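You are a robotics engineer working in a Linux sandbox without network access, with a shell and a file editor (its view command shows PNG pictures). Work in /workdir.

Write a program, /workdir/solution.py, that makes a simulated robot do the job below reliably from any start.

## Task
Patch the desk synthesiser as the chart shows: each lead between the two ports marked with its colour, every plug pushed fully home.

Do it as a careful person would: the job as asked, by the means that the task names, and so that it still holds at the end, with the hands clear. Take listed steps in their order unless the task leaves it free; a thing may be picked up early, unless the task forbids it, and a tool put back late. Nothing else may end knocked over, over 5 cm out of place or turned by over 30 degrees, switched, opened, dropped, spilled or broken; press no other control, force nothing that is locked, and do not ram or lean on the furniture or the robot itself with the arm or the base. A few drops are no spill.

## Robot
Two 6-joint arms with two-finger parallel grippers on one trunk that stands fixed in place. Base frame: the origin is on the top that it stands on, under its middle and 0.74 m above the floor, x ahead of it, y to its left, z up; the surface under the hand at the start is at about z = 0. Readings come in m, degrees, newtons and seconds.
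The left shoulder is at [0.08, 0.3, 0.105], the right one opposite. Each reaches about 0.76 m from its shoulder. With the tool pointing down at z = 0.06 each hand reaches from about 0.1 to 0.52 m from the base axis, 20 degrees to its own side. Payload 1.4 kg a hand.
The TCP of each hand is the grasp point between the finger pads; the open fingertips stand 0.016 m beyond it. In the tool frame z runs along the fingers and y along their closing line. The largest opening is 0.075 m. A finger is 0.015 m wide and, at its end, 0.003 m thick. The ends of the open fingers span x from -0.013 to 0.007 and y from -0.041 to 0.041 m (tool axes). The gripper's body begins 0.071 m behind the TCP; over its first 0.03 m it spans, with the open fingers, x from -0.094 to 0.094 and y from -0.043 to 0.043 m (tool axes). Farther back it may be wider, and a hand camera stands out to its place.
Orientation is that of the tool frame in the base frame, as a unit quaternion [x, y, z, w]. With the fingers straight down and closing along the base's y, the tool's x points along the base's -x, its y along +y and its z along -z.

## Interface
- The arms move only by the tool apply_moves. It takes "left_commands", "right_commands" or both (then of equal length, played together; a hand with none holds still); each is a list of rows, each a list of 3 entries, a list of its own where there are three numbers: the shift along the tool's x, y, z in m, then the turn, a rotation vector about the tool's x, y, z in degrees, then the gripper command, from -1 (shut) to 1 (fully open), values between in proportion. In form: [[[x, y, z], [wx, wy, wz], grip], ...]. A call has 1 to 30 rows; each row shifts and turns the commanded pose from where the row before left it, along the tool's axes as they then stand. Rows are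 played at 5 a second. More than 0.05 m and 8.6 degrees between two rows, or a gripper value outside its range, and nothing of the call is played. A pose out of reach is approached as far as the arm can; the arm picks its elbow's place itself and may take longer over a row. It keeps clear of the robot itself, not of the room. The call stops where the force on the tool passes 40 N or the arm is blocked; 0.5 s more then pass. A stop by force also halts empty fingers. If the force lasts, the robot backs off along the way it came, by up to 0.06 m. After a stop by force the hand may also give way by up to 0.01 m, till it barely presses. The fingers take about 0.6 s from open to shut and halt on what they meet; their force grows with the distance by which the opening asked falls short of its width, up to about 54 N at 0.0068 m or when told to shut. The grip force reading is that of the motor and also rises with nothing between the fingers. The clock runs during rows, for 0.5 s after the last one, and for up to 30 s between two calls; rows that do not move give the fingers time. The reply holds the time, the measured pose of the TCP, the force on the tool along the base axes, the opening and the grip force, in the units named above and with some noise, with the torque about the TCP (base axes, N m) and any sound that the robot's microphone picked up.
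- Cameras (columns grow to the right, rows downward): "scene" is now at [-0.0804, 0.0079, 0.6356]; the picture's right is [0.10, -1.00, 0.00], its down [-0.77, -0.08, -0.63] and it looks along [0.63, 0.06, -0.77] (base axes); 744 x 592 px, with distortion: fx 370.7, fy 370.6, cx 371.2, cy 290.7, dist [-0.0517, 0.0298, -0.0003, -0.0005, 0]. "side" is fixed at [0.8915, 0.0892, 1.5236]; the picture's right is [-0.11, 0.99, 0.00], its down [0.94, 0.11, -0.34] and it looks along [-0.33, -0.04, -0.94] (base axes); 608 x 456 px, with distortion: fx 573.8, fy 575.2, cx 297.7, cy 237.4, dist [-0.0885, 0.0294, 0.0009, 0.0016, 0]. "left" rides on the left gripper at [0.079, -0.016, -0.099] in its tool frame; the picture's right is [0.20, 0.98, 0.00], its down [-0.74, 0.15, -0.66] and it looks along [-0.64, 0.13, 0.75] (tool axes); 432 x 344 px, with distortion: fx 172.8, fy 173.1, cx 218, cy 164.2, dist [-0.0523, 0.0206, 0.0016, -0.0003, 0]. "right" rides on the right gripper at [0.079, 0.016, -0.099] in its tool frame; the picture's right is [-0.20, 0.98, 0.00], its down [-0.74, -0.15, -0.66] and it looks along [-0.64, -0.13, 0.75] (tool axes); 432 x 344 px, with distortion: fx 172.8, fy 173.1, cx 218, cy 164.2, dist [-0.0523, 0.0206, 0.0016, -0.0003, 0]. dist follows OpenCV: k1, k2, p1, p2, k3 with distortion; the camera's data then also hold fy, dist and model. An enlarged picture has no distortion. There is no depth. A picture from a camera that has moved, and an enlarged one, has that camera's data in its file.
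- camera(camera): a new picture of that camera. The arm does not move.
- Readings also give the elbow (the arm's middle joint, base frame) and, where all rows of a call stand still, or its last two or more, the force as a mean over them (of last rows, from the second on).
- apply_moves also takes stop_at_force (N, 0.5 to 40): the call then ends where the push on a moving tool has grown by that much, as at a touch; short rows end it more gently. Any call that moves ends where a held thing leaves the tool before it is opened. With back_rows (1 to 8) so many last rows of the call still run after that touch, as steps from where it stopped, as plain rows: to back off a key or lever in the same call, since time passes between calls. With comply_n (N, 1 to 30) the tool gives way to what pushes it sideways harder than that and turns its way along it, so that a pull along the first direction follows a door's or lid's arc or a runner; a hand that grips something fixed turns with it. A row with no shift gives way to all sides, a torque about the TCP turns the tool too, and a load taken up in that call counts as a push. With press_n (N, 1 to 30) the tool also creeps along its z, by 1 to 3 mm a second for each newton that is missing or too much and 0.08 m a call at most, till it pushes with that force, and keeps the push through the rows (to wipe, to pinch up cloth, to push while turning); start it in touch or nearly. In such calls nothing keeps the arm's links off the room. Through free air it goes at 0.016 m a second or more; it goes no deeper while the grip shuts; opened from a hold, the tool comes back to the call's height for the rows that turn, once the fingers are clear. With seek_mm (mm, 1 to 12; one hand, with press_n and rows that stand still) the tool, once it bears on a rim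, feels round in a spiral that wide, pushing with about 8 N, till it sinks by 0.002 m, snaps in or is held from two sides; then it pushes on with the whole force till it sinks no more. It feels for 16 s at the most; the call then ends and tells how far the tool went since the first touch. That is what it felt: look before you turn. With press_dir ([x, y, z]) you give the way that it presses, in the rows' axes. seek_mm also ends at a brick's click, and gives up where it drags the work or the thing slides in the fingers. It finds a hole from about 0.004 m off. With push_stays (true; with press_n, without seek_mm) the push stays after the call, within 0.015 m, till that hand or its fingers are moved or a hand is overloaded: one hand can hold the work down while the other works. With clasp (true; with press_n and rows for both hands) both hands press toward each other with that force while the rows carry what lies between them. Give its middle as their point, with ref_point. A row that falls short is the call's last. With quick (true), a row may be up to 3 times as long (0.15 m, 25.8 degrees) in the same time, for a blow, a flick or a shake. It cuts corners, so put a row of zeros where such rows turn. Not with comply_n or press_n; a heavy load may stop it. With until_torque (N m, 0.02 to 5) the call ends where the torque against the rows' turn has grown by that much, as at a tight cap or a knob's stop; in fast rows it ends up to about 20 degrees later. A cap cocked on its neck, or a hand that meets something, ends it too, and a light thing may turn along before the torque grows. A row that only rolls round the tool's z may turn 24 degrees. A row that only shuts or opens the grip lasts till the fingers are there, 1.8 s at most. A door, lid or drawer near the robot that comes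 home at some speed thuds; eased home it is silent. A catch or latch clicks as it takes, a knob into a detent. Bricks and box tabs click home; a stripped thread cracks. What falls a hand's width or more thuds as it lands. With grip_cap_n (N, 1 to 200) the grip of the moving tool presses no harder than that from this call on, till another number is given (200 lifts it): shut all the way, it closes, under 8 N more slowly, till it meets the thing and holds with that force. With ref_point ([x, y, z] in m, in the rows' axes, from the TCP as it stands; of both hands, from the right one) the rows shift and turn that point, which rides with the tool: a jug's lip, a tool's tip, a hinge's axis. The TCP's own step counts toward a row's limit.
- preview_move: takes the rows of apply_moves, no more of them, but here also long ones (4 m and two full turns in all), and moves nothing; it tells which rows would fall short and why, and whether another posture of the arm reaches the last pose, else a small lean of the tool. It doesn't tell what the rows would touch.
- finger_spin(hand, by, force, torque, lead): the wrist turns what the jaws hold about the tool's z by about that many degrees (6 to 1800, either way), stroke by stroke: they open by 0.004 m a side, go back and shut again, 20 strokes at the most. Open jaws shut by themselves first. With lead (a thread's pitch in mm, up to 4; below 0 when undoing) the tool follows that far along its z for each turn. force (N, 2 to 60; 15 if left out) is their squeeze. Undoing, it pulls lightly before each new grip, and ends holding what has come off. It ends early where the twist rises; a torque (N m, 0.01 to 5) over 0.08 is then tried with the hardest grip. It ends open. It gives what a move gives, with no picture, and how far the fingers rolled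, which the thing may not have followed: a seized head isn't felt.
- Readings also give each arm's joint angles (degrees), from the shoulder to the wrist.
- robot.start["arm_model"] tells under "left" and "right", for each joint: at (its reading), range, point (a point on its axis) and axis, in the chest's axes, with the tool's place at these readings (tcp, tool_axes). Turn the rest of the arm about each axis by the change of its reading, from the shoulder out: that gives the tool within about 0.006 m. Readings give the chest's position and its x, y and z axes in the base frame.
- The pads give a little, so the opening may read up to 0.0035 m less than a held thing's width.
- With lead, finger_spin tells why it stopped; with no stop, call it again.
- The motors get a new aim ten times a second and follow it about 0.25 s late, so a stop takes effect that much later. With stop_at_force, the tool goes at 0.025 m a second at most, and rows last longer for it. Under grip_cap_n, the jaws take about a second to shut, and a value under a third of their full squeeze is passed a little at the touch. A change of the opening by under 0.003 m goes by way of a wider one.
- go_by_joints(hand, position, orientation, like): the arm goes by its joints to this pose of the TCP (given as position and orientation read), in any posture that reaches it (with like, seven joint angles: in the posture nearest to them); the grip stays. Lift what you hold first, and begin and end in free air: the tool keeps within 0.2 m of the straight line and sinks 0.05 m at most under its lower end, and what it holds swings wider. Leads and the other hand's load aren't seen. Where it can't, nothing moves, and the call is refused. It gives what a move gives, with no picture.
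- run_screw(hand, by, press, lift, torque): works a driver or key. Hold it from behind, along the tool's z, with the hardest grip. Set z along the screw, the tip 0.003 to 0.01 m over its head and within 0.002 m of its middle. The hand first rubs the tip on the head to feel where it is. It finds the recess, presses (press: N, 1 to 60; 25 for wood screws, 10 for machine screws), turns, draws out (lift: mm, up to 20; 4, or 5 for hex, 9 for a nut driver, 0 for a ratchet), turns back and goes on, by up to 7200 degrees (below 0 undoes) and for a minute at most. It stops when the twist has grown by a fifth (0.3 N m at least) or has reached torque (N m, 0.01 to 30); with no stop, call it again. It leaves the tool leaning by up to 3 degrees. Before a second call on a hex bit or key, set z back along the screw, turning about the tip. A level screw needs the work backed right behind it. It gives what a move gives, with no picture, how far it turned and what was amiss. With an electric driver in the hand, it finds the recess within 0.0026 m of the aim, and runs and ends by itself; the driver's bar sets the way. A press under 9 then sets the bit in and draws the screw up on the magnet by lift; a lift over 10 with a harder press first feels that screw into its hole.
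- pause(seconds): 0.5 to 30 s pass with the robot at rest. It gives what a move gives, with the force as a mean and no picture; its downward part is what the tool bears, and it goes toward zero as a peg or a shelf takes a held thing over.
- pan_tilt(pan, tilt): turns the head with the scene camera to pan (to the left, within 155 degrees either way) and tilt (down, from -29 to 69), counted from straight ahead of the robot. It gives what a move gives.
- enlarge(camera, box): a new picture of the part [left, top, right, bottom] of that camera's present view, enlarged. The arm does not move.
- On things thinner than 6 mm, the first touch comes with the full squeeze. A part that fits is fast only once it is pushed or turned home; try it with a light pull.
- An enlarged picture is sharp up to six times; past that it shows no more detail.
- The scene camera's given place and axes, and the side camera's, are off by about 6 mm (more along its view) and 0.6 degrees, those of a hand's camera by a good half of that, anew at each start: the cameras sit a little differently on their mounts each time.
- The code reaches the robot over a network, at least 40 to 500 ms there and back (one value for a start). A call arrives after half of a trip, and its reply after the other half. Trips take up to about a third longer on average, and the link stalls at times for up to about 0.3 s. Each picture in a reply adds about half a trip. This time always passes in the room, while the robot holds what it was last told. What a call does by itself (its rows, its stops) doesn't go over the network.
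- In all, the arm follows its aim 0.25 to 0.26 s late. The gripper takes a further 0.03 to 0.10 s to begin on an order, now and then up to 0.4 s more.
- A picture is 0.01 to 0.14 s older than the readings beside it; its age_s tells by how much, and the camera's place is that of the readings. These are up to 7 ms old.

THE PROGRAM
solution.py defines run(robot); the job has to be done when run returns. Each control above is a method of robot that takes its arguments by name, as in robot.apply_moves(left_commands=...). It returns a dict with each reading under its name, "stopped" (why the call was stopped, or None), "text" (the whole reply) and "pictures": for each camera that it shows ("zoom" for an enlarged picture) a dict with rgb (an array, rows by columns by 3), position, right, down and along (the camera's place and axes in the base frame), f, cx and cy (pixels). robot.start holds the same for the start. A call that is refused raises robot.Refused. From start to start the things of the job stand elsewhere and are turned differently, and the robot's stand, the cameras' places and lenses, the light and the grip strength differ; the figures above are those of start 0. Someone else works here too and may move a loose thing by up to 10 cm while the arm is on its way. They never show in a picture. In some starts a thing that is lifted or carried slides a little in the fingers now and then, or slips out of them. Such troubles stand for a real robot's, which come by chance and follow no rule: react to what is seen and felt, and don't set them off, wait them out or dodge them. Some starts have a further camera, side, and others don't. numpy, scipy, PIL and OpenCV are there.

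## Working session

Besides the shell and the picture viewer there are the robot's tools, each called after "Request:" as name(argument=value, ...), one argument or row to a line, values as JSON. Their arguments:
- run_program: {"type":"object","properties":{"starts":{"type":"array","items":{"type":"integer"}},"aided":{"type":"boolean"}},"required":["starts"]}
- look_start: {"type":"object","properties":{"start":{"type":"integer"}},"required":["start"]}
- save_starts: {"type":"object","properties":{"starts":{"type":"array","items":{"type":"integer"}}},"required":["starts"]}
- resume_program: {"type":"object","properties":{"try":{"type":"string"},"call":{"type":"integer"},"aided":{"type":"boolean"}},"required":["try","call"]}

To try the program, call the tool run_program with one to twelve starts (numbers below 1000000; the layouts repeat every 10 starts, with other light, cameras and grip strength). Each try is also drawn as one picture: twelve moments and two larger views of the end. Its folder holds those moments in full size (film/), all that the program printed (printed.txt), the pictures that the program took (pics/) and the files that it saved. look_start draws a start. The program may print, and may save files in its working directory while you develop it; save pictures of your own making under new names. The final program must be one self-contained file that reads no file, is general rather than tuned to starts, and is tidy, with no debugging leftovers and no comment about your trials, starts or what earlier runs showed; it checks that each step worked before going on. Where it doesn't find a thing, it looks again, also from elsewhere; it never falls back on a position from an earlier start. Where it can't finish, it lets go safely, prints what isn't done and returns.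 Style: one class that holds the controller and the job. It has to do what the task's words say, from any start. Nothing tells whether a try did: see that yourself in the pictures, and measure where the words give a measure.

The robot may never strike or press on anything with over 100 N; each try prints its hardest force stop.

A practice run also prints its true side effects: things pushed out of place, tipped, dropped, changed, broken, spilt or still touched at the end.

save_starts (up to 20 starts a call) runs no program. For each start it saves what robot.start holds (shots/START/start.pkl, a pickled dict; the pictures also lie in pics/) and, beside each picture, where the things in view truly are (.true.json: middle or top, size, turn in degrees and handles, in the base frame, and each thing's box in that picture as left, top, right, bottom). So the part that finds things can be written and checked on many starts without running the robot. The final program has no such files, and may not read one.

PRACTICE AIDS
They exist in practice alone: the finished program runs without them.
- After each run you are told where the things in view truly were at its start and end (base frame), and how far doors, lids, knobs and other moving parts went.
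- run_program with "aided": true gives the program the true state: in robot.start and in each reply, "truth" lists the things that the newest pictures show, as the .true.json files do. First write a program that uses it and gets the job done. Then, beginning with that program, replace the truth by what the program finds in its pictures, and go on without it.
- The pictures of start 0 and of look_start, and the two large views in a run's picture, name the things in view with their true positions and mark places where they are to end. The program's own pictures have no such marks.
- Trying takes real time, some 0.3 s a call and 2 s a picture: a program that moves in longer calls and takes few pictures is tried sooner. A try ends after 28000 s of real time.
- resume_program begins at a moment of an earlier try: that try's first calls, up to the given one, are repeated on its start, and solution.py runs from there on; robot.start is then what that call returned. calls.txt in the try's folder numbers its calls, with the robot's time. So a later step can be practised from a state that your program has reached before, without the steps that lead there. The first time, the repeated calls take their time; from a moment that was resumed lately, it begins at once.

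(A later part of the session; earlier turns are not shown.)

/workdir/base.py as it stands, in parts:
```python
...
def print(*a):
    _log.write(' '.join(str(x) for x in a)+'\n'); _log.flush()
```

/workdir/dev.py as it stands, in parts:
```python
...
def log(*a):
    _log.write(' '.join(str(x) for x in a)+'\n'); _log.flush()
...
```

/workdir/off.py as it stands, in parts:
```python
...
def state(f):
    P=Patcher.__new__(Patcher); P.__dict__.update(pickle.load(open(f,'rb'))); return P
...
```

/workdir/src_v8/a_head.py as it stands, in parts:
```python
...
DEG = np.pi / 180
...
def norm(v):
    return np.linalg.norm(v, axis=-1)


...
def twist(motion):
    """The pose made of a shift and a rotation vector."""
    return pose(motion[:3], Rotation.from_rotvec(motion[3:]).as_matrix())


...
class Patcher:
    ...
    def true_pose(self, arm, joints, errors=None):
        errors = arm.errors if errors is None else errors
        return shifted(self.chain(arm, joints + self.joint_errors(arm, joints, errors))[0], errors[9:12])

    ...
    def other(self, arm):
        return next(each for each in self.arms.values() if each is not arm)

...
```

View /workdir/tmp/o.png

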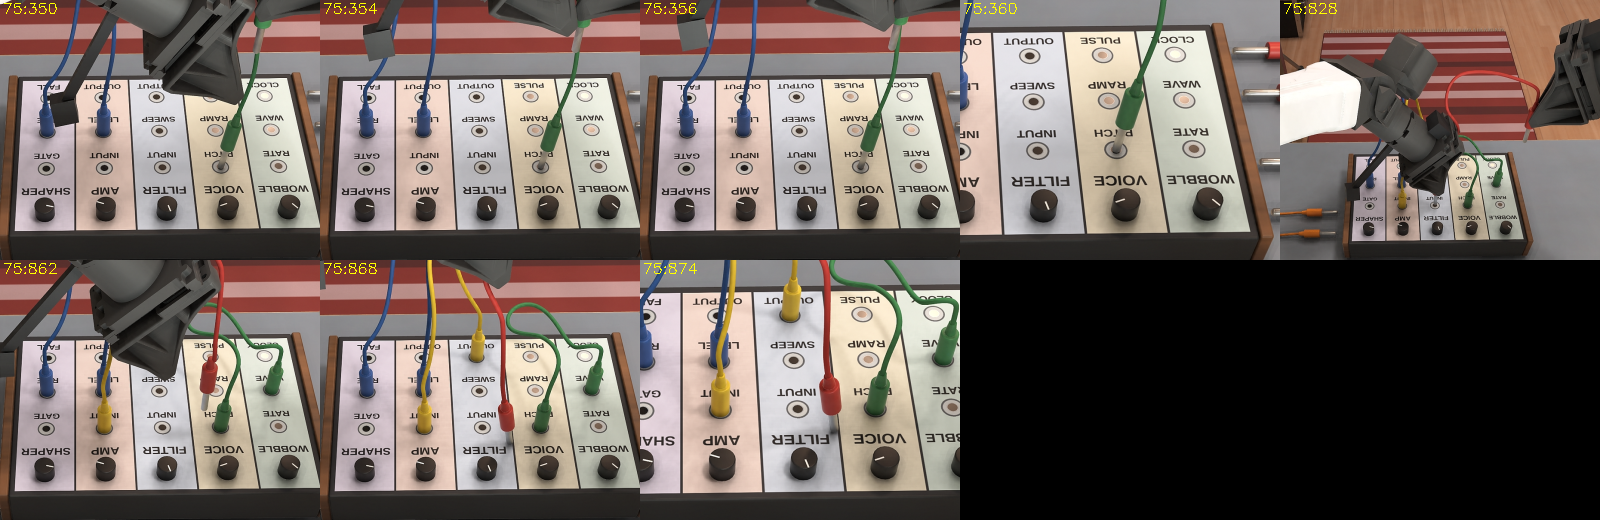

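```bash
cd /workdir; ./part.sh 037_start75 318 339 160 | grep -E "reg |fit|steer"; ./part.sh 037_start75 812 828 160 | grep -E "reg |fit|steer"; S=380 python3 show.py 4 037_start75:321-330 037_start75:814-824; sed -n 75,200p src/d_plugs.py
```

```text
 reg 322 0 [0. 0. 0.]
 fit [322] c [0.4122 -0.1179 0.1155] ax [0.01 0.15 -0.99] tilt 9 dr [-0.4 -0. -0.] sc 0.00 0.70 [([0.402, -0.123, 0.125], 8)]
 steer 324 [-1.1 -11.1 -19.9] moved [-1.9 -17.1 -34.9] lag [0.3 -0.6 0.3 -0.5 -0.5 -0.5] F [3.3, -3.0, 0.3]
 steer 325 [0.8 6. 15.] moved [-0.1 4.9 9.4] lag [0.4 -1. -0.1 -0.1 -0.7 -0.2] F [1.1, -0.3, -0.7]
 steer 326 [0.9 1. 5.7] moved [-0.8 1.6 3.2] lag [0.4 -1. -0.5 -0. -0.4 -0.] F [0.7, -2.0, -1.4]
 reg 327 0 [0. 0. 0.]
 fit [327] c [0.4089 -0.1297 0.0949] ax [-0.01 0. -1.] tilt 1 dr [-0.4 -0. -0.] sc 0.07 0.79 [([0.399, -0.134, 0.101], 0)]
 steer 329 [1.8 -1.5 -0.9] moved [0.8 -0. 0.3] lag [0.3 -0.8 -0.4 -0.8 -0.2 0.1] F [0.0, -0.6, -2.4]
 steer 330 [1. -1.5 -3.2] moved [3.2 -3.8 3.1] lag [0.3 -0.5 -0.1 0. -0.1 0.2] F [3.5, -3.0, 1.2]
 steer 331 [-2.2 2.3 -7.3] moved [-2.5 3.1 -4.8] lag [0.2 -0.3 0. -0.2 0.2 0.] F [-1.0, -0.4, -0.3]
 steer 332 [0.3 -0.8 -2.6] moved [1.6 1.2 -0.2] lag [-0.1 0. -0.1 -0.3 0.4 -0.1] F [-0.2, -0.7, 0.8]
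 steer 333 [-1.3 -2. -2.3] moved [0.8 0.2 -0.9] lag [-0.4 0.3 -0.1 -0.4 0.2 -0.2] F [-1.6, 0.7, 1.1]
 steer 334 [-2.1 -2.2 -1.4] moved [-1.1 -1.6 0.6] lag [-0.5 0.5 -0.1 -0.4 0.3 -0.4] F [-4.8, 2.8, -0.3]
 steer 335 [-1.1 -0.6 -2.] moved [-1.3 -1.5 0.1] lag [-0.3 0.7 0. -0.4 0. -0.5] F [-1.5, 1.3, 0.7]
 steer 336 [0.2 0.9 -5.] moved [-0.4 0.4 -4.2] lag [-0.2 0.6 0.3 -0.8 -0.1 -0.5] F [0.9, -0.3, 3.8]
 steer 337 [0.6 0.6 -3.8] moved [1. 1.3 -3.5] lag [-0.2 0.8 0.2 -0.8 -0.3 -0.3] F [2.2, -2.3, 1.4]
 steer 338 [-0.3 -0.7 -4.3] moved [-1.1 -1.7 -4.4] lag [-0.1 0.8 0.1 -0.5 -0.3 -0.2] F [0.1, -0.4, 2.0]
 reg 816 0 [0. 0. 0.]
 fit [816] c [0.4079 -0.0747 0.1065] ax [-0.01 0.04 -1.] tilt 2 dr [-0.4 -0.1 -0.] sc 0.20 0.72 [([0.399, -0.077, 0.119], 1)]
 steer 818 [1.8 2.3 -10.] moved [3.2 3.1 -19.] lag [0.2 -0.8 -0.1 -0.3 -0.3 -0.2] F [6.0, -5.7, 2.1]
 steer 819 [-1.4 -0.7 9.] moved [0.6 0.3 7.4] lag [-0.1 -0.7 -0.4 -0. -0.3 -0.4] F [2.0, -2.3, 0.3]
 reg 820 0 [0. 0. 0.]
 fit [820] c [0.4116 -0.0692 0.0961] ax [0.01 0. -1.] tilt 0 dr [-0.5 -0.1 -0.] sc 0.14 0.64 [([0.402, -0.075, 0.107], 2)]
 steer 822 [-1.4 -4. -2.2] moved [-1.1 -1.4 -0.2] lag [-0.2 -0.1 -1. 0.2 -0.5 -0.1] F [-2.4, 2.7, -1.2]
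 steer 823 [-0.3 -2.5 -3.9] moved [0.3 -1.9 1.9] lag [-0.3 0.5 -0.9 0.1 -0.5 0.1] F [1.8, 0.2, 1.9]
 steer 824 [-0.6 -0.6 -6.8] moved [0.5 -1. -3.6] lag [-0.4 0.7 -0.8 0.4 -0.5 0.3] F [-1.0, 1.0, -0.5]
 steer 825 [-1.1 0.4 -3.2] moved [-1.6 0.8 -3.3] lag [-0.4 0.6 -0.5 0. -0.3 -0.1] F [-3.5, 3.4, -1.1]
 steer 826 [0.5 -0.3 -2.9] moved [1. -1.9 -1.1] lag [-0.3 0.3 0.3 -0.5 -0.4 -0.2] F [-0.9, 1.2, 1.1]
 steer 827 [-0.6 1.6 -4.8] moved [-0.6 1.2 -6.6] lag [-0.3 0.1 0.3 -0.4 -0.4 -0.2] F [2.1, -0.9, 1.9]

        On the desk, only its darkness tells a shaft from a white cable.
        """
        inner, outer, station = self.edge_samples(view, colour, points, axes, gap)
        scores = self.edge_strength(colour, inner, outer, station)
        if not COLOURS[colour] and points[..., 2].mean() < ALOFT:
            layers = self.layers(view, colour, 0.001 * view.f / norm(points - view.frame[:3, 3]).mean())
            light = sample(view, layers, points[..., None, :] + station[:, None] * axes[..., None, :])[..., :3].min(-1)
            darker = ramp(light[..., BODY_SIDES].max(-1, keepdims=True) - light, 0.05, 0.17)
            scores *= np.where(station > 0, 0.2 + 0.8 * darker, 1)
        return scores

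    def hanging_scores(self, view, colour, points, axis, gap):
        """How well supposed plugs stand out from any background: even in colour, with both sides showing."""
        inner, outer, station = self.edge_samples(view, colour, points, axis, gap)
        edges = self.edge_strength(colour, inner, outer, station)
        scores = 0.3 + edges[..., SHOULDER.start:].mean(-1)
        for part in (BODY_SIDES, SHAFT_SIDES):
            sides = inner[..., part, :3].reshape(points.shape[:-1] + (-1, 2, 3))
            even = 1 / (1 + (norm(sides - np.median(sides, -3, keepdims=True)) / 0.08) ** 2)
            scores = scores * np.sqrt((edges[..., part].reshape(even.shape) * even).prod(-1)).mean(-1)
        return scores

    def held_scores(self, view, colour, points, axes):
        """How well supposed plugs show by what stands out of the fingers: an even shaft, its tip and its shoulder."""
        inner, outer, _ = self.edge_samples(view, colour, points, axes, 0.0011)
        edges = 1 - 1 / (1 + (norm((inner - outer)[..., :3]) / 0.06) ** 2)
        coloured = edges * (inner[..., 3] if COLOURS[colour] else 0.5 + 0.5 * inner[..., 3])
        metal = edges - 0.8 * coloured if COLOURS[colour] else edges
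        shaft = inner[:, SHAFT_SIDES, :3].reshape(len(points), -1, 2, 3)
        sides = metal[:, SHAFT_SIDES].reshape(shaft.shape[:3]) / (1 + (norm(shaft - np.median(shaft, 1)[:, None]) / 0.1) ** 2)
        tip = edges[:, TIP] / (1 + (norm(inner[:, TIP, :3] - shaft[:, -1:].mean(2)) / 0.15) ** 2)
        return sides.prod(2).mean(1) * (1 + tip.mean(1) + coloured[:, SHOULDER].mean(1)) / 2 + 0.3 * coloured[:, BODY_SIDES].mean(1)

    def scatter_fit(self, views, colour, place, spread):
        """The plug pose that fits best among those that place makes of parameters round zero."""
        tries = self.random.normal(size=(700, len(spread))) * spread
        for gap, width in ((0.0022, 0.35), (0.0016, 0.18), (0.001, 0.08), (0.0007, 0)):
            points, axes = place(tries)
            scores = sum(self.plug_scores(view, colour, points, axes, gap).mean(-1) for view in views)
            best = tries[np.argsort(-scores)[:12]]
            tries = np.r_[best, np.repeat(best, 25, 0) + self.random.normal(size=(300, len(spread))) * spread * width]
        return points[scores.argmax()], axes[scores.argmax()]

    def edge_fit(self, views, colour, point, axis, ties=(), drift=np.zeros(3), slack=0.0005, reach=0.0012):
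        """Fits a plug to the edges near its outline; returns point, axis, drift and scores.

        A tie (station, normal, offset, tolerance) keeps a point of the axis near a plane.
        The drift, about as large as slack, is how far off a hand's camera sees the plug.
        """
        def seen_at(view):
            return point + drift * (view.camera in HANDS)

        offsets = np.arange(-34, 35) * 0.0001
        shown = [~self.hidden(view, self.outline(seen_at(view), axis, view.frame[:3, 3])[0]) for view in views]
        for width in np.r_[np.geomspace(reach, 0.00025, 9), 0.00025]:
            rows = [np.eye(9)[6:] / slack, np.eye(9)[:6] / np.repeat([0.003, 0.1, 1], 3), [np.r_[0 * X, axis, 0 * X] * 1e4]]
            sides = [-drift / slack, np.zeros(7)]
            for station, normal, offset, tolerance in ties:
                rows.append([np.r_[normal, station * normal, 0 * X] / tolerance])
                sides.append([(offset - (point + station * axis) @ normal) / tolerance])
            for view, seen in zip(views, shown):
                places, outward, station = self.outline(seen_at(view), axis, view.frame[:3, 3])
                pixel = norm(point - view.frame[:3, 3]) / view.f
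                lag = 2 * int(np.clip(round(1.2 * pixel / 0.0001), 3, 10))
                profile = sample(view, self.layers(view, colour, 0.7),
                                 places[:, None] + outward[:, None] * offsets[:, None])
                middles = offsets[lag // 2:-lag // 2]
                contrast = norm(profile[:, :-lag, :3] - profile[:, lag:, :3])
                weight = self.edge_strength(colour, profile[:, :-lag], profile[:, lag:], station[:, None]) ** 2
                weight *= np.exp(-0.5 * (middles / max(width, pixel)) ** 2)
                shift = (weight * contrast) @ middles / ((weight * contrast).sum(1) + 1e-9)
                trust = np.sqrt(weight.max(1)) * seen / (0.0002 + 0.5 * pixel)
                rows.append(np.c_[outward, station[:, None] * outward, outward * (view.camera in HANDS)] * trust[:, None])
                sides.append(1.3 * shift * trust)
            change = np.linalg.lstsq(np.concatenate(rows), np.concatenate(sides), rcond=None)[0]
            point, axis, drift = point + change[:3], unit(axis + change[3:6]), drift + change[6:]
        scores = np.array([self.plug_scores(view, colour, seen_at(view), axis, 0.0007) for view in views]) * shown
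        body, shaft = (scores[:, part].sum() / max(np.array(shown)[:, part].sum(), 8)
                       for part in (station < 0, station > 0))
        return SimpleNamespace(point=point, axis=axis, drift=drift, body=body, shaft=shaft, score=body ** 0.6 * shaft ** 0.4)

    def ground(self, points):
        """The height of the desk, the mat or the panel under the points."""
        on_mat = box_distance(into(self.mat, points)[..., :2], [-0.18, -0.405], [0.163, 0.405]) < 0
        on_panel = box_distance(into(self.synth, points)[..., :2], [-0.128, -0.16], [0.08, 0.16]) < 0
        return np.where(on_panel, PANEL_Z, MAT_Z * on_mat)

    def blobs(self, view, colour, middle, reach):
        """Where things of the colour and as thick as a plug's body would rest on the desk."""
        offsets = np.arange(-reach, reach, 0.001)
        points = grid(offsets, offsets, [0])[:, :, 0] + middle
        layers = sample(view, self.layers(view, colour, 0.7), points)
        likeness = layers[..., 3] * (1 if COLOURS[colour] else 2 * layers[..., :3].min(-1) ** 2)
        thick, wide = (cv2.morphologyEx(likeness, cv2.MORPH_OPEN, cv2.getStructuringElement(cv2.MORPH_ELLIPSE, (k, k)))
                       for k in (9, 29))
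        strength = cv2.GaussianBlur(thick - wide, (0, 0), 6)
        peaks = (strength == cv2.dilate(strength, np.ones((15, 15)))) & (strength > 0.08)
        eye = view.frame[:3, 3]
        rays = (points[peaks] - eye)[:, None]
        sight = eye + rays * (np.arange(0.07, 0.0065, -0.001)[:, None] - eye[2]) / rays[..., 2:]
        resting = sight[np.arange(len(rays)), np.argmax(sight[..., 2] < self.ground(sight) + BODY_RADIUS + 0.0005, 1)]
        able = (into(self.mat, resting)[:, 0] < 0.17) & (self.chart_distance(resting) > 0.02)
        if not COLOURS[colour]:
            able &= resting[:, 2] < 0.03
        return resting[able & ~self.hidden(view, resting)]

    def likely_plugs(self, view, colour, middle, reach):
        """For each blob, the plug lying or leaning there whose outline shows best."""
        tries = grid([-0.005, 0, 0.005], [-0.002, 0.002], [0], HEADINGS[::2], [0, 0.6]).reshape(-1, 5)
        guesses = []
        for resting in self.blobs(view, colour, middle, reach):
            scores = self.plug_scores(view, colour, *self.leaning(view, resting, tries), 0.0025).mean(-1)
            guesses.append(SimpleNamespace(camera=view.camera, resting=resting, score=scores.max()))
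        return guesses

    @staticmethod
    def leaning(view, resting, tries):
        """Plugs seen at a resting place, from shifts along, across and up, heading and dip."""
        along, across, up, heading, dip = tries.T
        level, ray = turn(Z, heading), view.frame[:3, 3] - resting
        axes = (level @ turn(Y, dip))[..., 0]
        rise = np.maximum(0.044 * abs(np.sin(dip)) - 0.005, 0) + np.maximum(up, 0)
        return (resting + (along + BODY / 2)[:, None] * axes + across[:, None] * level[..., 1]
                + rise[:, None] * ray / ray[2]), axes
```

View /workdir/tmp/o.png

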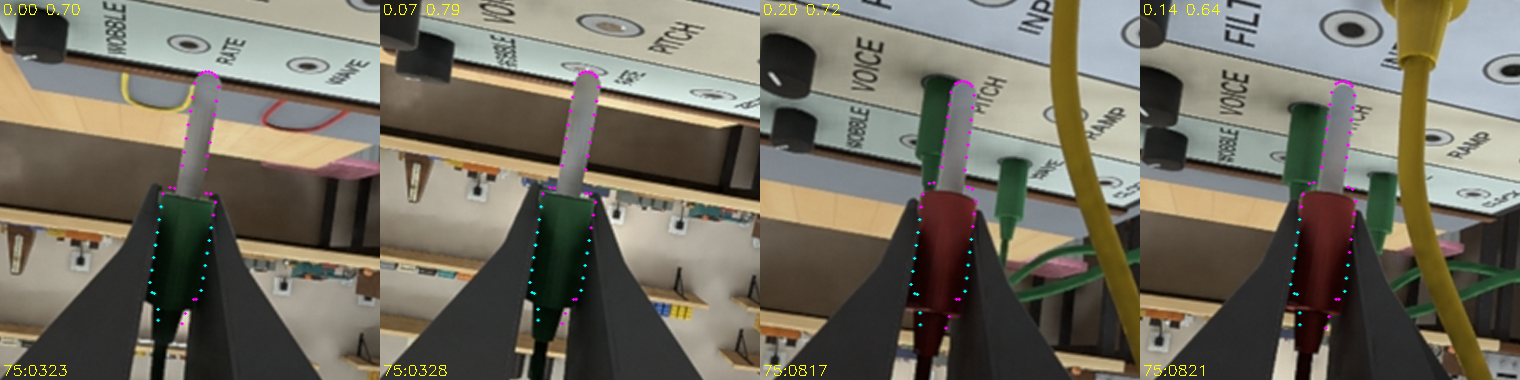

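```bash
cd /workdir; cat > k9.py <<'E'
import re,glob,numpy as np,sys
np.set_printoptions(precision=1,suppress=True,linewidth=200)
for d in sorted(glob.glob(f'runs/{sys.argv[1]}_start*')):
    R={'left':[],'right':[]};ctx=None
    for l in open(d+'/log.txt'):
        if l.startswith('[#') and 'SAVED' not in l and 'advance' not in l: ctx=l.split()[3:]
        m=re.match(r'\s+reg (\d+) (\d+) \[(.*?)\]',l)
        if m and ctx and ctx[0]=='enter': R[ctx[1]].append((int(m[1]),int(m[2]),np.array(m[3].split(),float),ctx[2]))
    s=d[5:]
    for h in R:
        if not R[h]: continue
        ok=[r[2] for r in R[h] if r[1]>=4]
        s+=f' | {h[0]} n{len(R[h])} fail {[(r[0],r[3]) for r in R[h] if r[1]<4][:4]}/{sum(r[1]<4 for r in R[h])} mean {np.mean(ok,0)} max {np.linalg.norm(ok,axis=1).max():.1f}'
    print(s.replace("'",''))
E
python3 k9.py '03[567]'; sed -n 1,60p runs/037_start75/log.txt | grep -E "reg|calib|synth" | cut -c1-150
```

```text
035_start30 | l n16 fail [(591, 6), (608, 6), (629, 6)]/3 mean [-0.4 -0.  -0.8] max 2.7 | r n16 fail []/0 mean [ 1.8 -0.4 -0.6] max 2.8
035_start31 | l n19 fail []/0 mean [ 0.6  1.3 -0.5] max 3.8 | r n13 fail []/0 mean [ 1.5 -1.6 -0.3] max 3.4
035_start32 | l n9 fail []/0 mean [ 0.3  0.8 -1.7] max 4.0 | r n13 fail []/0 mean [ 0.3  0.3 -1.2] max 3.1
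035_start33 | l n17 fail []/0 mean [ 0.1  0.6 -0.8] max 2.1 | r n14 fail []/0 mean [ 0.9 -0.2 -0.6] max 2.2
035_start34 | l n4 fail []/0 mean [-0.2 -0.2  0.3] max 0.5 | r n6 fail []/0 mean [ 0.6 -0.1 -1.5] max 2.4
035_start35 | l n18 fail [(313, 12), (601, 9), (704, 12), (1001, 14)]/5 mean [-0.2 -3.3  3.5] max 6.3 | r n17 fail []/0 mean [ 0.3 -0.6 -0.7] max 3.8
035_start36 | l n11 fail []/0 mean [-0.1 -0.1  0.8] max 2.6 | r n16 fail [(695, 0), (706, 0), (721, 0)]/3 mean [-0.   0.1 -0.8] max 3.1
035_start37 | l n12 fail []/0 mean [-0.3 -0.  -0. ] max 1.9 | r n17 fail []/0 mean [ 0.7  0.2 -0.5] max 3.0
035_start38 | l n17 fail []/0 mean [-0.5 -0.1 -0.2] max 2.1 | r n23 fail [(580, 2), (602, 2), (622, 2)]/3 mean [-0.4  0.5 -0.7] max 2.8
035_start40 | l n15 fail []/0 mean [-0.6 -0.6 -1.3] max 3.6 | r n14 fail []/0 mean [ 0.3 -0.1 -0.7] max 2.2
035_start41 | l n6 fail []/0 mean [-0.1 -0.1 -0.8] max 1.6 | r n4 fail []/0 mean [0.5 0.4 0.5] max 1.3
035_start45 | l n18 fail []/0 mean [0.6 0.9 0.5] max 2.8 | r n15 fail []/0 mean [ 1.1 -1.5 -0.6] max 4.2
036_start50 | l n23 fail [(937, 12), (1121, 11), (1220, 12), (1224, 12)]/4 mean [-0.9 -0.3  0.6] max 3.0 | r n16 fail []/0 mean [ 0.7 -0.2 -0.4] max 2.1
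036_start51 | l n22 fail [(1075, 2)]/1 mean [ 0.3  1.  -0.8] max 2.5 | r n13 fail []/0 mean [0.8 0.2 0.2] max 2.0
036_start52 | l n15 fail []/0 mean [-1.5 -0.1  0.1] max 3.2 | r n10 fail []/0 mean [ 0.  -0.1 -0.6] max 1.8
036_start53 | l n22 fail []/0 mean [-0.3  0.3 -1.2] max 3.4 | r n21 fail [(1157, 4), (1162, 4)]/2 mean [-0.2  0.4 -0.2] max 2.2
036_start54 | l n11 fail []/0 mean [-0.   0.1  0. ] max 1.0 | r n12 fail []/0 mean [ 0.1  0.  -0.8] max 1.9
036_start55 | l n15 fail [(693, 12)]/1 mean [1.7 0.8 0. ] max 3.9 | r n14 fail []/0 mean [ 0.4 -0.1  0. ] max 1.4
036_start56 | l n16 fail []/0 mean [-0.1  0.   1.2] max 2.3 | r n21 fail []/0 mean [ 0.3 -0.5 -1.2] max 3.7
036_start57 | l n19 fail [(529, 9)]/1 mean [-0.2 -0.2 -0.6] max 1.5 | r n29 fail []/0 mean [-0.4  0.3 -0.9] max 3.4
036_start58 | l n12 fail [(1160, 11)]/1 mean [ 0.4  0.3 -0.2] max 3.0 | r n19 fail []/0 mean [ 0.1 -0.  -0. ] max 2.4
036_start59 | l n16 fail [(1150, 14), (1153, 14)]/2 mean [ 0.5  0.6 -0.1] max 2.6 | r n14 fail [(1006, 0), (1339, 0), (1342, 0)]/3 mean [-1.1 -0.2 -1.2] max 3.1
036_start61 | l n24 fail []/0 mean [ 0.1  0.1 -1.1] max 3.2 | r n14 fail []/0 mean [0.5 0.3 0.4] max 2.2
036_start68 | l n12 fail [(719, 6), (1014, 12), (1017, 12)]/3 mean [ 0.1 -0.1 -0.2] max 3.0 | r n34 fail [(1359, 12), (1364, 12), (1386, 12), (1412, 12)]/10 mean [ 0.6 -0.4 -0.3] max 3.4
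037_start59 | l n12 fail []/0 mean [-0.   0.2 -0. ] max 2.1 | r n17 fail []/0 mean [-0.7  0.4 -1. ] max 3.2
037_start60 | l n17 fail [(1092, 12), (1112, 12), (1133, 12)]/3 mean [-1.5 -1.  -0.1] max 4.4 | r n19 fail []/0 mean [-0.2 -0.3 -0.6] max 2.7
037_start62 | l n12 fail []/0 mean [-0.5 -0.1 -0.7] max 1.8 | r n21 fail []/0 mean [ 1.3  0.  -0.6] max 3.1
037_start63 | l n16 fail [(1083, 12)]/1 mean [ 0.   0.  -0.5] max 2.1 | r n19 fail []/0 mean [ 0.3 -0.5 -0.2] max 4.2
037_start64 | l n13 fail []/0 mean [-0.   0.2 -0.3] max 1.8 | r n18 fail [(800, 2)]/1 mean [ 0.9 -0.1 -1. ] max 3.0
037_start65 | l n4 fail []/0 mean [ 0.8 -0.3  1.1] max 2.4 | r n8 fail []/0 mean [-1.2  1.6  0.9] max 11.1
037_start66 | l n13 fail []/0 mean [-0.6 -0.4  0.8] max 2.6 | r n23 fail []/0 mean [-0.1 -0.3 -1.1] max 2.6
037_start67 | l n12 fail []/0 mean [-0.   0.3 -0.6] max 1.4 | r n21 fail [(758, 2)]/1 mean [ 0.8 -0.1 -0.6] max 2.8
037_start69 | l n12 fail []/0 mean [ 0.1  0.4 -0.2] max 2.0 | r n19 fail []/0 mean [ 0.7  0.  -0.8] max 3.0
037_start71 | l n20 fail []/0 mean [-0.1  0.6 -0.9] max 2.8 | r n12 fail []/0 mean [0.6 0.2 0.2] max 2.0
      reg 4 13 [11.8 -2.4 -5.6]
[#6 t6 r13] calibrate left
      reg 8 24 [ 25.1  -9.6 -12.1]
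      reg 8 24 [0. 0. 0.]
      reg 10 32 [ 7.8 -8.6 -9.3]
      reg 10 32 [ 0. -0. -0.]
      reg 12 35 [ 1.4 -0.3 -1.6]
      reg 12 35 [-0. -0.  0.]
      reg 14 32 [-3.8  5.2  5.9]
      reg 14 32 [-0.  0.  0.]
      reg 16 29 [-0.1 -0.  -5.7]
      reg 16 29 [ 0. -0. -0.]
      reg 18 33 [ 2.2 -1.2  5.9]
      reg 18 33 [-0.  0.  0.]
      reg 20 27 [-6.8  0.5 -2.5]
      reg 20 27 [-0. -0. -0.]
[#21 t32 r46] calibrate right
      reg 23 30 [ 3.7 -5.6  6. ]
      reg 23 30 [ 0. -0. -0.]
      reg 25 28 [-1.9 -3.   2. ]
      reg 25 28 [-0. -0. -0.]
      reg 27 32 [ 3.1  5.8 -1.7]
      reg 27 32 [ 0.  0. -0.]
      reg 29 30 [2.  4.7 0.6]
      reg 29 30 [0. 0. 0.]
      reg 31 32 [ 0.3 -0.8  0.1]
      reg 31 32 [0. 0. 0.]
      reg 33 32 [-0.3  0.4  1. ]
      reg 33 32 [ 0.  0. -0.]
      reg 35 34 [ 0.6 -0.2  0.4]
      reg 35 34 [ 0. -0. -0.]
synth [ 0.4582 -0.0728  0.055 ] 0.6688164009029174 [array([0.0205, 0.008 ]), array([-0.0005,  0.0006])]
numpy/_core/fromnumeric.py:3860: RuntimeWarning: Mean of empty slice.
  return _methods._mean(a, axis=axis, dtype=dtype,
numpy/_core/_methods.py:144: RuntimeWarning: invalid value encountered in scalar divide
  ret = ret.dtype.type(ret / rcount)
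Traceback (most recent call last):
  File "/workdir/k9.py", line 13, in <module>
    s+=f' | {h[0]} n{len(R[h])} fail {[(r[0],r[3]) for r in R[h] if r[1]<4][:4]}/{sum(r[1]<4 for r in R[h])} mean {np.mean(ok,0)} max {np.linalg.norm(ok,axis=1).max():.1f}'
                                                                                                                                       ~~~~~~~~~~~~~~^^^^^^^^^^^
numpy.exceptions.AxisError: axis 1 is out of bounds for array of dimension 1
```

```bash
cd /workdir; cat off.py; cat > k10.py <<'E'
from off import *
import glob,sys
for d in sorted(glob.glob('runs/03[567]_start*')):
    try: P=state(d+'/state_prep.pkl')
    except Exception as e: print(d,e); continue
    for arm in P.arms.values():
        J,F=map(np.array,zip(*arm.sightings))
        C=P.true_pose(arm,J)@arm.mount@twist(arm.errors[12:])
        r=norm(((C-F)@[0,0,.16,1])[:,:3])*1000
        if r.max()>1.6 or norm(arm.errors[9:12]-P.other(arm).errors[9:12])>0.006 or d[-1]=='5':
            print(d[5:],arm.hand[0],r.round(1),'base',(arm.errors[9:12]*1000).round(1),'oth',(P.other(arm).errors[9:12]*1000).round(1),'j0',(J[:,0]/DEG).round())
            if d[-2:]=='75' and arm.side>0: print((J/DEG).round(),(arm.errors[:9]/DEG).round(1),arm.errors[12:],((C-F)@[0,0,.16,1])[:,:3]*1000,sep='\n')
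E
OMP_NUM_THREADS=1 python3 k10.py
```

```text
"""offline helpers"""
import numpy as np, cv2, pickle, glob, json, time, os, tools
np.set_printoptions(precision=4,suppress=True,linewidth=170)
exec(''.join(open(f).read() for f in sorted(glob.glob('/workdir/src/[a-z]_*.py'))))
class Fake:
    def __init__(s,st): s.start=pickle.load(open(f'/workdir/shots/{st}/start.pkl','rb'))
def mkview(P,cam,p,frame=None,hands=()):
    return SimpleNamespace(camera=cam,frame=P.camera_pose(p) if frame is None else frame,rgb=p['rgb'].astype('f4')/255,f=p['f'],centre=np.array([p['cx'],p['cy']]),layers={},hands=list(hands))
def draw(P,v,fits,size=300,half=0.05,at=None):
    c=project(v,fits[0].point if at is None else at); r=half*v.f/max(into(v.frame,fits[0].point if at is None else at)[2],.03); k=size/2/r
    M=np.array([[k,0,size/2-k*c[0]],[0,k,size/2-k*c[1]]])
    im=cv2.warpAffine((v.rgb[...,::-1]*255).astype('u1'),M,(size,size),flags=2)
    for f in fits:
        pl,_,_=P.outline(f.point,f.axis,v.frame[:3,3])
        for u,h in zip(project(v,pl),P.hidden(v,pl)):
            cv2.circle(im,tuple(np.clip((M@[*u,1]*16),-1e6,1e6).astype(int)),16,(255,255,0) if h else (255,0,255),-1,16,4)
    if fits and hasattr(fits[0],'body'): cv2.putText(im,'%.2f %.2f'%(fits[0].body,fits[0].shaft),(2,14),0,.5,(0,255,255))
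    return im
_pics={}
def picture(run,v):
    if run not in _pics:
        _pics[run]=[(f[:-5]+'.png',json.load(open(f))) for f in sorted(glob.glob(run+'/pics/*zoom.json'))]
    c=[f for f,j in _pics[run] if abs(j['f']-v.f)<.06 and abs(j['cx']-v.centre[0])<.06 and abs(j['cy']-v.centre[1])<.06]
    if len(c)>1 and hasattr(v,'sig'): c=[f for f in c if abs(int(cv2.imread(f).astype(int).sum())-v.sig)<50] or c
    return cv2.imread(c[-1])[...,::-1].astype('f4')/255
def load(f):
    kind,vs,args,truth,state=pickle.load(open(f,'rb')); P=Patcher.__new__(Patcher); P.__dict__.update(state)
    for v in vs: v.rgb=picture(f.split('/fits/')[0],v); v.layers={}
    return P,kind,vs,args,truth
def state(f):
    P=Patcher.__new__(Patcher); P.__dict__.update(pickle.load(open(f,'rb'))); return P
def put(P,arm,q,opening=None):
    T=P.chain(arm,q)[0]; arm.command=T; P.reading=dict(P.reading)
    P.reading[arm.hand+'_position']=T[:3,3]; P.reading[arm.hand+'_orientation']=Rotation.from_matrix(T[:3,:3]).as_quat()
    if opening is not None: P.reading[arm.hand+'_gripper_width']=opening
_casts={}
def loadb(f,wb=True):
    kind,vs,args,truth,state=pickle.load(open(f,'rb')); P=Patcher.__new__(Patcher); P.__dict__.update(state)
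    run=f.split('/fits/')[0]
    if run not in _casts: _casts[run]=pickle.load(open(run+'/cast.pkl','rb'))
    cast,m=_casts[run]
    for v in vs: v.rgb=np.ascontiguousarray(cv2.imread(m[v.n])[...,::-1].astype('f4')/255/(cast[v.camera] if wb else 1),'f4'); v.layers={}
    return P,kind,vs,args,truth
035_start30 l [0.3 1.4 0.9 0.5 0.8 0.6 1.5] base [15.1  2.1  0.3] oth [11.7  9.1  0.8] j0 [  7.   5.   3.  15. -13. -12.   6.]
035_start30 r [0.6 0.2 0.4 0.5 0.2 0.3 1. ] base [11.7  9.1  0.8] oth [15.1  2.1  0.3] j0 [ 4.  4. 16.  7. 16. 13. 19.]
035_start31 l [0.3 0.8 0.6 0.3 0.3 2.1 0.7] base [13.9 -0.4 -1.2] oth [11.2 -3.2 -1.8] j0 [  7.   5.   3.  15. -12. -12.   6.]
035_start31 r [0.9 1.8 0.8 0.4 0.6 0.4 0.9] base [11.2 -3.2 -1.8] oth [13.9 -0.4 -1.2] j0 [ 2. -1.  0. -0.  6.  6. 17.]
035_start33 l [0.4 0.5 0.4 0.2 0.4 0.7 0.7] base [ 2.2  6.1 -1. ] oth [-7.   6.1  0.4] j0 [  7.   5.   3.  15. -13.   9. -13.]
035_start33 r [0.5 0.4 0.3 0.4 0.2 0.3 0.3] base [-7.   6.1  0.4] oth [ 2.2  6.1 -1. ] j0 [ 1. -1. 19.  1.  9.  7.  7.]
035_start34 l [0.7 0.5 0.2 0.2 0.4 0.6 0.6] base [-8.6 -4.4 -0.3] oth [ 1.9  1.8 -2.9] j0 [ 7.  5.  3. 11. -8. -4. 11.]
035_start34 r [0.3 0.9 1.5 0.5 0.6 0.  0.6] base [ 1.9  1.8 -2.9] oth [-8.6 -4.4 -0.3] j0 [ 4.  3. 17. 17. 19.  4. -7.]
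035_start35 l [1.2 1.8 0.6 1.  1.9 1.5 1.3] base [27.6  6.4 -1.3] oth [-1.7  0.   1.9] j0 [-13. -18. -14. -14. -12. -10. -19.]
035_start35 r [1.1 0.3 0.4 0.8 1.  0.4 0.2] base [-1.7  0.   1.9] oth [27.6  6.4 -1.3] j0 [-18.  -3.   3.  17.   7. -13.   2.]
035_start36 l [0.3 0.2 0.1 0.2 0.3 0.2 0.3] base [-13.5  -8.    1.5] oth [ 6.6 -6.2  0. ] j0 [  7.   5.   3.  -8. -19.   6.  -7.]
035_start36 r [0.7 0.7 0.8 0.6 0.8 0.9 0.2] base [ 6.6 -6.2  0. ] oth [-13.5  -8.    1.5] j0 [ 2. -1.  0. 13.  9.  8.  7.]
035_start37 l [0.3 0.6 0.5 0.2 0.5 0.5 0.2] base [20.5 -9.1 -1.5] oth [11.2 -8.6 -1.3] j0 [  7.   5.   3.  -8. -19.   6.  -3.]
035_start37 r [1.  0.8 0.6 0.4 0.2 0.4 0.2] base [11.2 -8.6 -1.3] oth [20.5 -9.1 -1.5] j0 [ 4.  2. 17.  8. 17. 13.  5.]
035_start38 l [0.1 0.8 0.5 0.3 0.3 0.7 0.6] base [-2.7 -5.6 -0.2] oth [ 6.7 -3.9 -0.5] j0 [  7.   5.   3.  -8.  11.  -3. -12.]
035_start38 r [0.6 0.3 0.4 0.6 0.3 0.4 0.7] base [ 6.7 -3.9 -0.5] oth [-2.7 -5.6 -0.2] j0 [ 4.  2. 16. 17. 19.  4. -7.]
035_start40 l [0.6 1.1 1.4 0.5 0.7 0.6 0.6] base [-8.1  1.  -0.7] oth [-1.1  9.   0.4] j0 [  7.   5.   2.  15.  -7. -13.   6.]
035_start40 r [0.6 1.  1.3 0.4 0.4 0.4 0.1] base [-1.1  9.   0.4] oth [-8.1  1.  -0.7] j0 [ 4. 15.  3. 16. 17. 19.  4.]
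035_start41 l [1.  1.5 0.3 0.6 0.5 0.4 0.4] base [ 6.1 -0.1  0.9] oth [11.8 -2.9  0. ] j0 [  8.   4.   3.  15.   9. -12. -13.]
035_start41 r [1.  0.5 0.6 1.4 0.2 0.3 2.6] base [11.8 -2.9  0. ] oth [ 6.1 -0.1  0.9] j0 [ 4. 15. 14.  9. 19. 17. 17.]
035_start45 l [1.2 0.6 0.2 0.8 0.4 1.2 0.4] base [17.9  4.1 -1.6] oth [-10.9  -3.6   2.3] j0 [-16. -19. -14. -16.  -8. -13. -15.]
035_start45 r [0.8 0.3 0.3 0.4 0.7 0.4 0.3] base [-10.9  -3.6   2.3] oth [17.9  4.1 -1.6] j0 [-19.  -3.  19.  18.   7. -13. -14.]
036_start50 l [0.5 0.7 0.7 0.2 0.6 0.8 0.6] base [  5.1 -13.9  -0.3] oth [ 9.8 -7.3 -0.3] j0 [  7.   5.   3.  -8. -19.   6.  -7.]
036_start50 r [0.1 0.2 0.2 0.6 0.3 0.2 0.2] base [ 9.8 -7.3 -0.3] oth [  5.1 -13.9  -0.3] j0 [ 4.  2. 16.  8. 16. 13.  5.]
036_start52 l [1.2 1.  0.4 0.5 0.9 0.4 0.4] base [ 4.2 -5.3 -1.9] oth [ -3.8 -11.6  -2.5] j0 [  8.   4.   3.  -8. -19.   4.   2.]
036_start52 r [0.2 0.6 0.7 0.5 0.1 0.8 0.7] base [ -3.8 -11.6  -2.5] oth [ 4.2 -5.3 -1.9] j0 [ 4.  2.  8. 16. 16. 19.  4.]
036_start53 l [0.6 1.1 0.3 1.2 0.5 1.2 0.5] base [ 5.7  1.2 -0.7] oth [-1.6  0.7  0.2] j0 [  7.   5.   3.  16. -13.   9. -13.]
036_start53 r [0.4 0.3 0.1 0.4 0.3 0.6 0.3] base [-1.6  0.7  0.2] oth [ 5.7  1.2 -0.7] j0 [ 1. -0. 19.  1.  9.  7.  7.]
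036_start54 l [0.4 0.7 0.6 0.3 0.4 0.5 0.4] base [ 8.3 -3.5 -0.6] oth [23.6  2.  -0.7] j0 [  7.   5.   3.  -8. -19. -13.  11.]
036_start54 r [0.3 0.3 0.3 0.5 0.5 0.1 0.6] base [23.6  2.  -0.7] oth [ 8.3 -3.5 -0.6] j0 [ 4.  2. 17.  7. 16. 13.  5.]
036_start55 l [ 0.8  0.5  0.7  0.7  1.6  1.  14.5] base [ -3.6  -3.3 -11.3] oth [-24.6  -8.7   1.7] j0 [-16. -19. -19. -13. -12. -16. -18.]
036_start55 r [0.7 1.1 0.7 0.7 0.7 0.9 1.1] base [-24.6  -8.7   1.7] oth [ -3.6  -3.3 -11.3] j0 [ -5. -12.  -5.  19. -10.  -8.  12.]
036_start56 l [0.5 0.5 0.2 0.1 0.3 0.5 0.5] base [-8.2 -5.5  0.6] oth [ 6.1 -3.7 -0.3] j0 [  7.   5.   3.  -8. -19.   6.  -7.]
036_start56 r [0.5 0.1 0.2 0.3 0.1 0.9 0.8] base [ 6.1 -3.7 -0.3] oth [-8.2 -5.5  0.6] j0 [ 2. -1.  0. 12. 10.  8. 12.]
036_start57 l [0.5 1.  0.3 0.1 0.7 0.7 0.4] base [ 9.2 -9.  -1.1] oth [ 6.9 -3.3 -0.5] j0 [  7.   5.   3.  -8.  11. -13. -10.]
036_start57 r [0.3 0.4 0.4 0.4 0.5 0.4 0.5] base [ 6.9 -3.3 -0.5] oth [ 9.2 -9.  -1.1] j0 [ 1. -1.  0. 12.  9. 12.  7.]
036_start58 l [1.7 1.  0.5 0.4 0.7 0.4 0.1] base [1.7 1.8 0.3] oth [8.9 3.6 0.1] j0 [  8.   5.   3.  15. -12.  -2. -13.]
036_start58 r [0.8 0.2 0.5 0.6 0.2 0.2 0.7] base [8.9 3.6 0.1] oth [1.7 1.8 0.3] j0 [ 4.  3. 16.  8. 16. 13.  5.]
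036_start59 l [0.6 0.5 0.7 0.5 0.2 0.9 0.4] base [ 1.4 -1.9 -0.6] oth [ 8.8  5.7 -2.6] j0 [  7.   5.   3.  15. -12. -13.   6.]
036_start59 r [1.2 1.2 0.7 0.3 0.4 0.8 0.6] base [ 8.8  5.7 -2.6] oth [ 1.4 -1.9 -0.6] j0 [ 2. -1.  0.  9. 12.  7. 18.]
036_start61 l [0.5 0.5 0.7 0.4 0.5 0.4 1.5] base [-0.2 12.6 -0.9] oth [ 1.1  5.1 -0.3] j0 [  7.   5.   3.  15.  -6. -13.   0.]
036_start61 r [0.6 0.7 0.4 0.5 0.4 0.4 1.2] base [ 1.1  5.1 -0.3] oth [-0.2 12.6 -0.9] j0 [ 4. 15. 14. 10. 19. 17. 17.]
037_start59 l [0.2 0.6 0.4 0.3 0.3 0.9 0.3] base [ 1.7 -2.  -0.7] oth [ 8.7  6.3 -3. ] j0 [  7.   5.   3.  15. -13. -12.   6.]
037_start59 r [1.  0.6 0.5 0.7 0.8 0.8 0.4] base [ 8.7  6.3 -3. ] oth [ 1.7 -2.  -0.7] j0 [ 2. -1.  0.  9. 12.  7. 18.]
037_start60 l [0.2 0.8 0.7 0.4 1.2 0.3 0.8] base [  3.1 -11.5  -0.6] oth [ 3.5 -2.8 -0.1] j0 [  7.   5.   3.  -8. -19.  12.  -4.]
037_start60 r [0.6 0.5 0.4 0.4 0.1 1.3 0.7] base [ 3.5 -2.8 -0.1] oth [  3.1 -11.5  -0.6] j0 [ 1. -0.  0. 12. 10. 12.  7.]
037_start62 l [0.3 0.5 0.2 0.6 0.5 1.1 0.9] base [-0.2 -3.2 -0.8] oth [ 0.  -9.2 -1. ] j0 [  7.   5.   3.  -8.  11.  -3. -13.]
037_start62 r [0.1 1.  0.9 0.6 0.3 0.7 0.5] base [ 0.  -9.2 -1. ] oth [-0.2 -3.2 -0.8] j0 [ 4.  3. 17. 17. 19.  4. -6.]
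037_start63 l [0.2 0.9 0.2 0.6 0.4 0.6 0.6] base [ 4.4  2.9 -1.1] oth [-8.3  2.9 -0.1] j0 [  7.   5.   3.  15. -13.   9. -13.]
037_start63 r [0.6 0.5 0.2 0.3 0.5 1.9 0.6] base [-8.3  2.9 -0.1] oth [ 4.4  2.9 -1.1] j0 [ 1. -0.  0. 12. 20. 14. 13.]
037_start64 l [0.5 0.7 0.4 0.3 0.4 0.5 0.1] base [ 2.4  7.1 -0.4] oth [ 7.  11.5 -0.9] j0 [  7.   5.   3.  15.   9. -12. -13.]
037_start64 r [0.3 0.3 0.2 0.7 0.1 0.1 0.5] base [ 7.  11.5 -0.9] oth [ 2.4  7.1 -0.4] j0 [ 4.  2. 16.  8. 16. 13. 19.]
037_start65 l [ 1.1  1.   1.   0.8  0.6 16.8  0.8] base [ 13.2  -3.3 -12.1] oth [-10.1  -9.8   2.8] j0 [-16. -16. -19. -14. -16. -18. -14.]
037_start65 r [1.  0.4 0.3 0.4 0.5 0.2 0.4] base [-10.1  -9.8   2.8] oth [ 13.2  -3.3 -12.1] j0 [-19.  -3.   3.  17.   7. -25. -14.]
037_start66 l [0.5 0.1 0.2 0.2 0.3 0.5 0.7] base [-4.  -4.6 -0.1] oth [ 7.2 -5.   0.4] j0 [  7.   5.   3.  -8. -19.   6.  -8.]
037_start66 r [1.3 0.7 1.2 0.4 0.6 0.2 0.4] base [ 7.2 -5.   0.4] oth [-4.  -4.6 -0.1] j0 [-6. 12.  7. 14. -1. -8.  2.]
037_start67 l [0.5 0.6 0.3 0.4 0.6 0.6 0.4] base [-4.4 -6.7 -1.3] oth [-12.8  -3.3  -0.3] j0 [  7.   5.   3.  15.   9. -13. -13.]
037_start67 r [0.2 0.6 0.2 0.2 0.2 0.4 0.6] base [-12.8  -3.3  -0.3] oth [-4.4 -6.7 -1.3] j0 [ 4. 15.  4. 16. 17. 19.  4.]
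037_start69 l [0.3 0.4 0.3 0.1 0.5 0.4 0.3] base [ 9.4 -0.8 -0.5] oth [16.   3.  -1.6] j0 [  7.   5.   3.  -8.  11. -13.  -4.]
037_start69 r [0.4 0.6 0.6 0.8 0.9 0.4 0.4] base [16.   3.  -1.6] oth [ 9.4 -0.8 -0.5] j0 [ 4.  2. 16.  8. 17. 13.  5.]
037_start75 l [ 0.3 10.4  0.5  2.   0.4  2.3  2.4] base [20.5  8.   1.2] oth [-0.5  0.6  2.3] j0 [ -1. -18. -14. -16. -15.  -8.  -4.]
[[ -1.  24. 108. -47. -69. -95.]
 [-18.  48.  30.  76. -61. -23.]
 [-14.   7.  94.  69. -51. -88.]
 [-16.  27.  84.  12. -58. -73.]
 [-15.   3. 109. -17. -68. -58.]
 [ -8.  37.  50.  55. -69. -52.]
 [ -4.  15. 104.   8. -52. -98.]]
[ 0.5  0.4  1.3  5.1  1.5 -1.3  0.8 -3.9  1. ]
[ 0.002  -0.0027 -0.0025  0.0168 -0.0029 -0.0056]
[[-0.0849  0.0753 -0.2338]
 [ 2.7396 -0.1822 10.0475]
 [-0.4451 -0.266  -0.0381]
 [-1.1186 -1.2478 -1.083 ]
 [-0.2532  0.0581  0.3212]
 [-1.1268  0.6334 -1.8544]
 [ 2.2326  0.6573  0.6251]]
037_start75 r [0.7 1.6 0.5 0.2 0.5 0.3 0.3] base [-0.5  0.6  2.3] oth [20.5  8.   1.2] j0 [  1.  -1. -13.  19.   2.  17. -13.]
```

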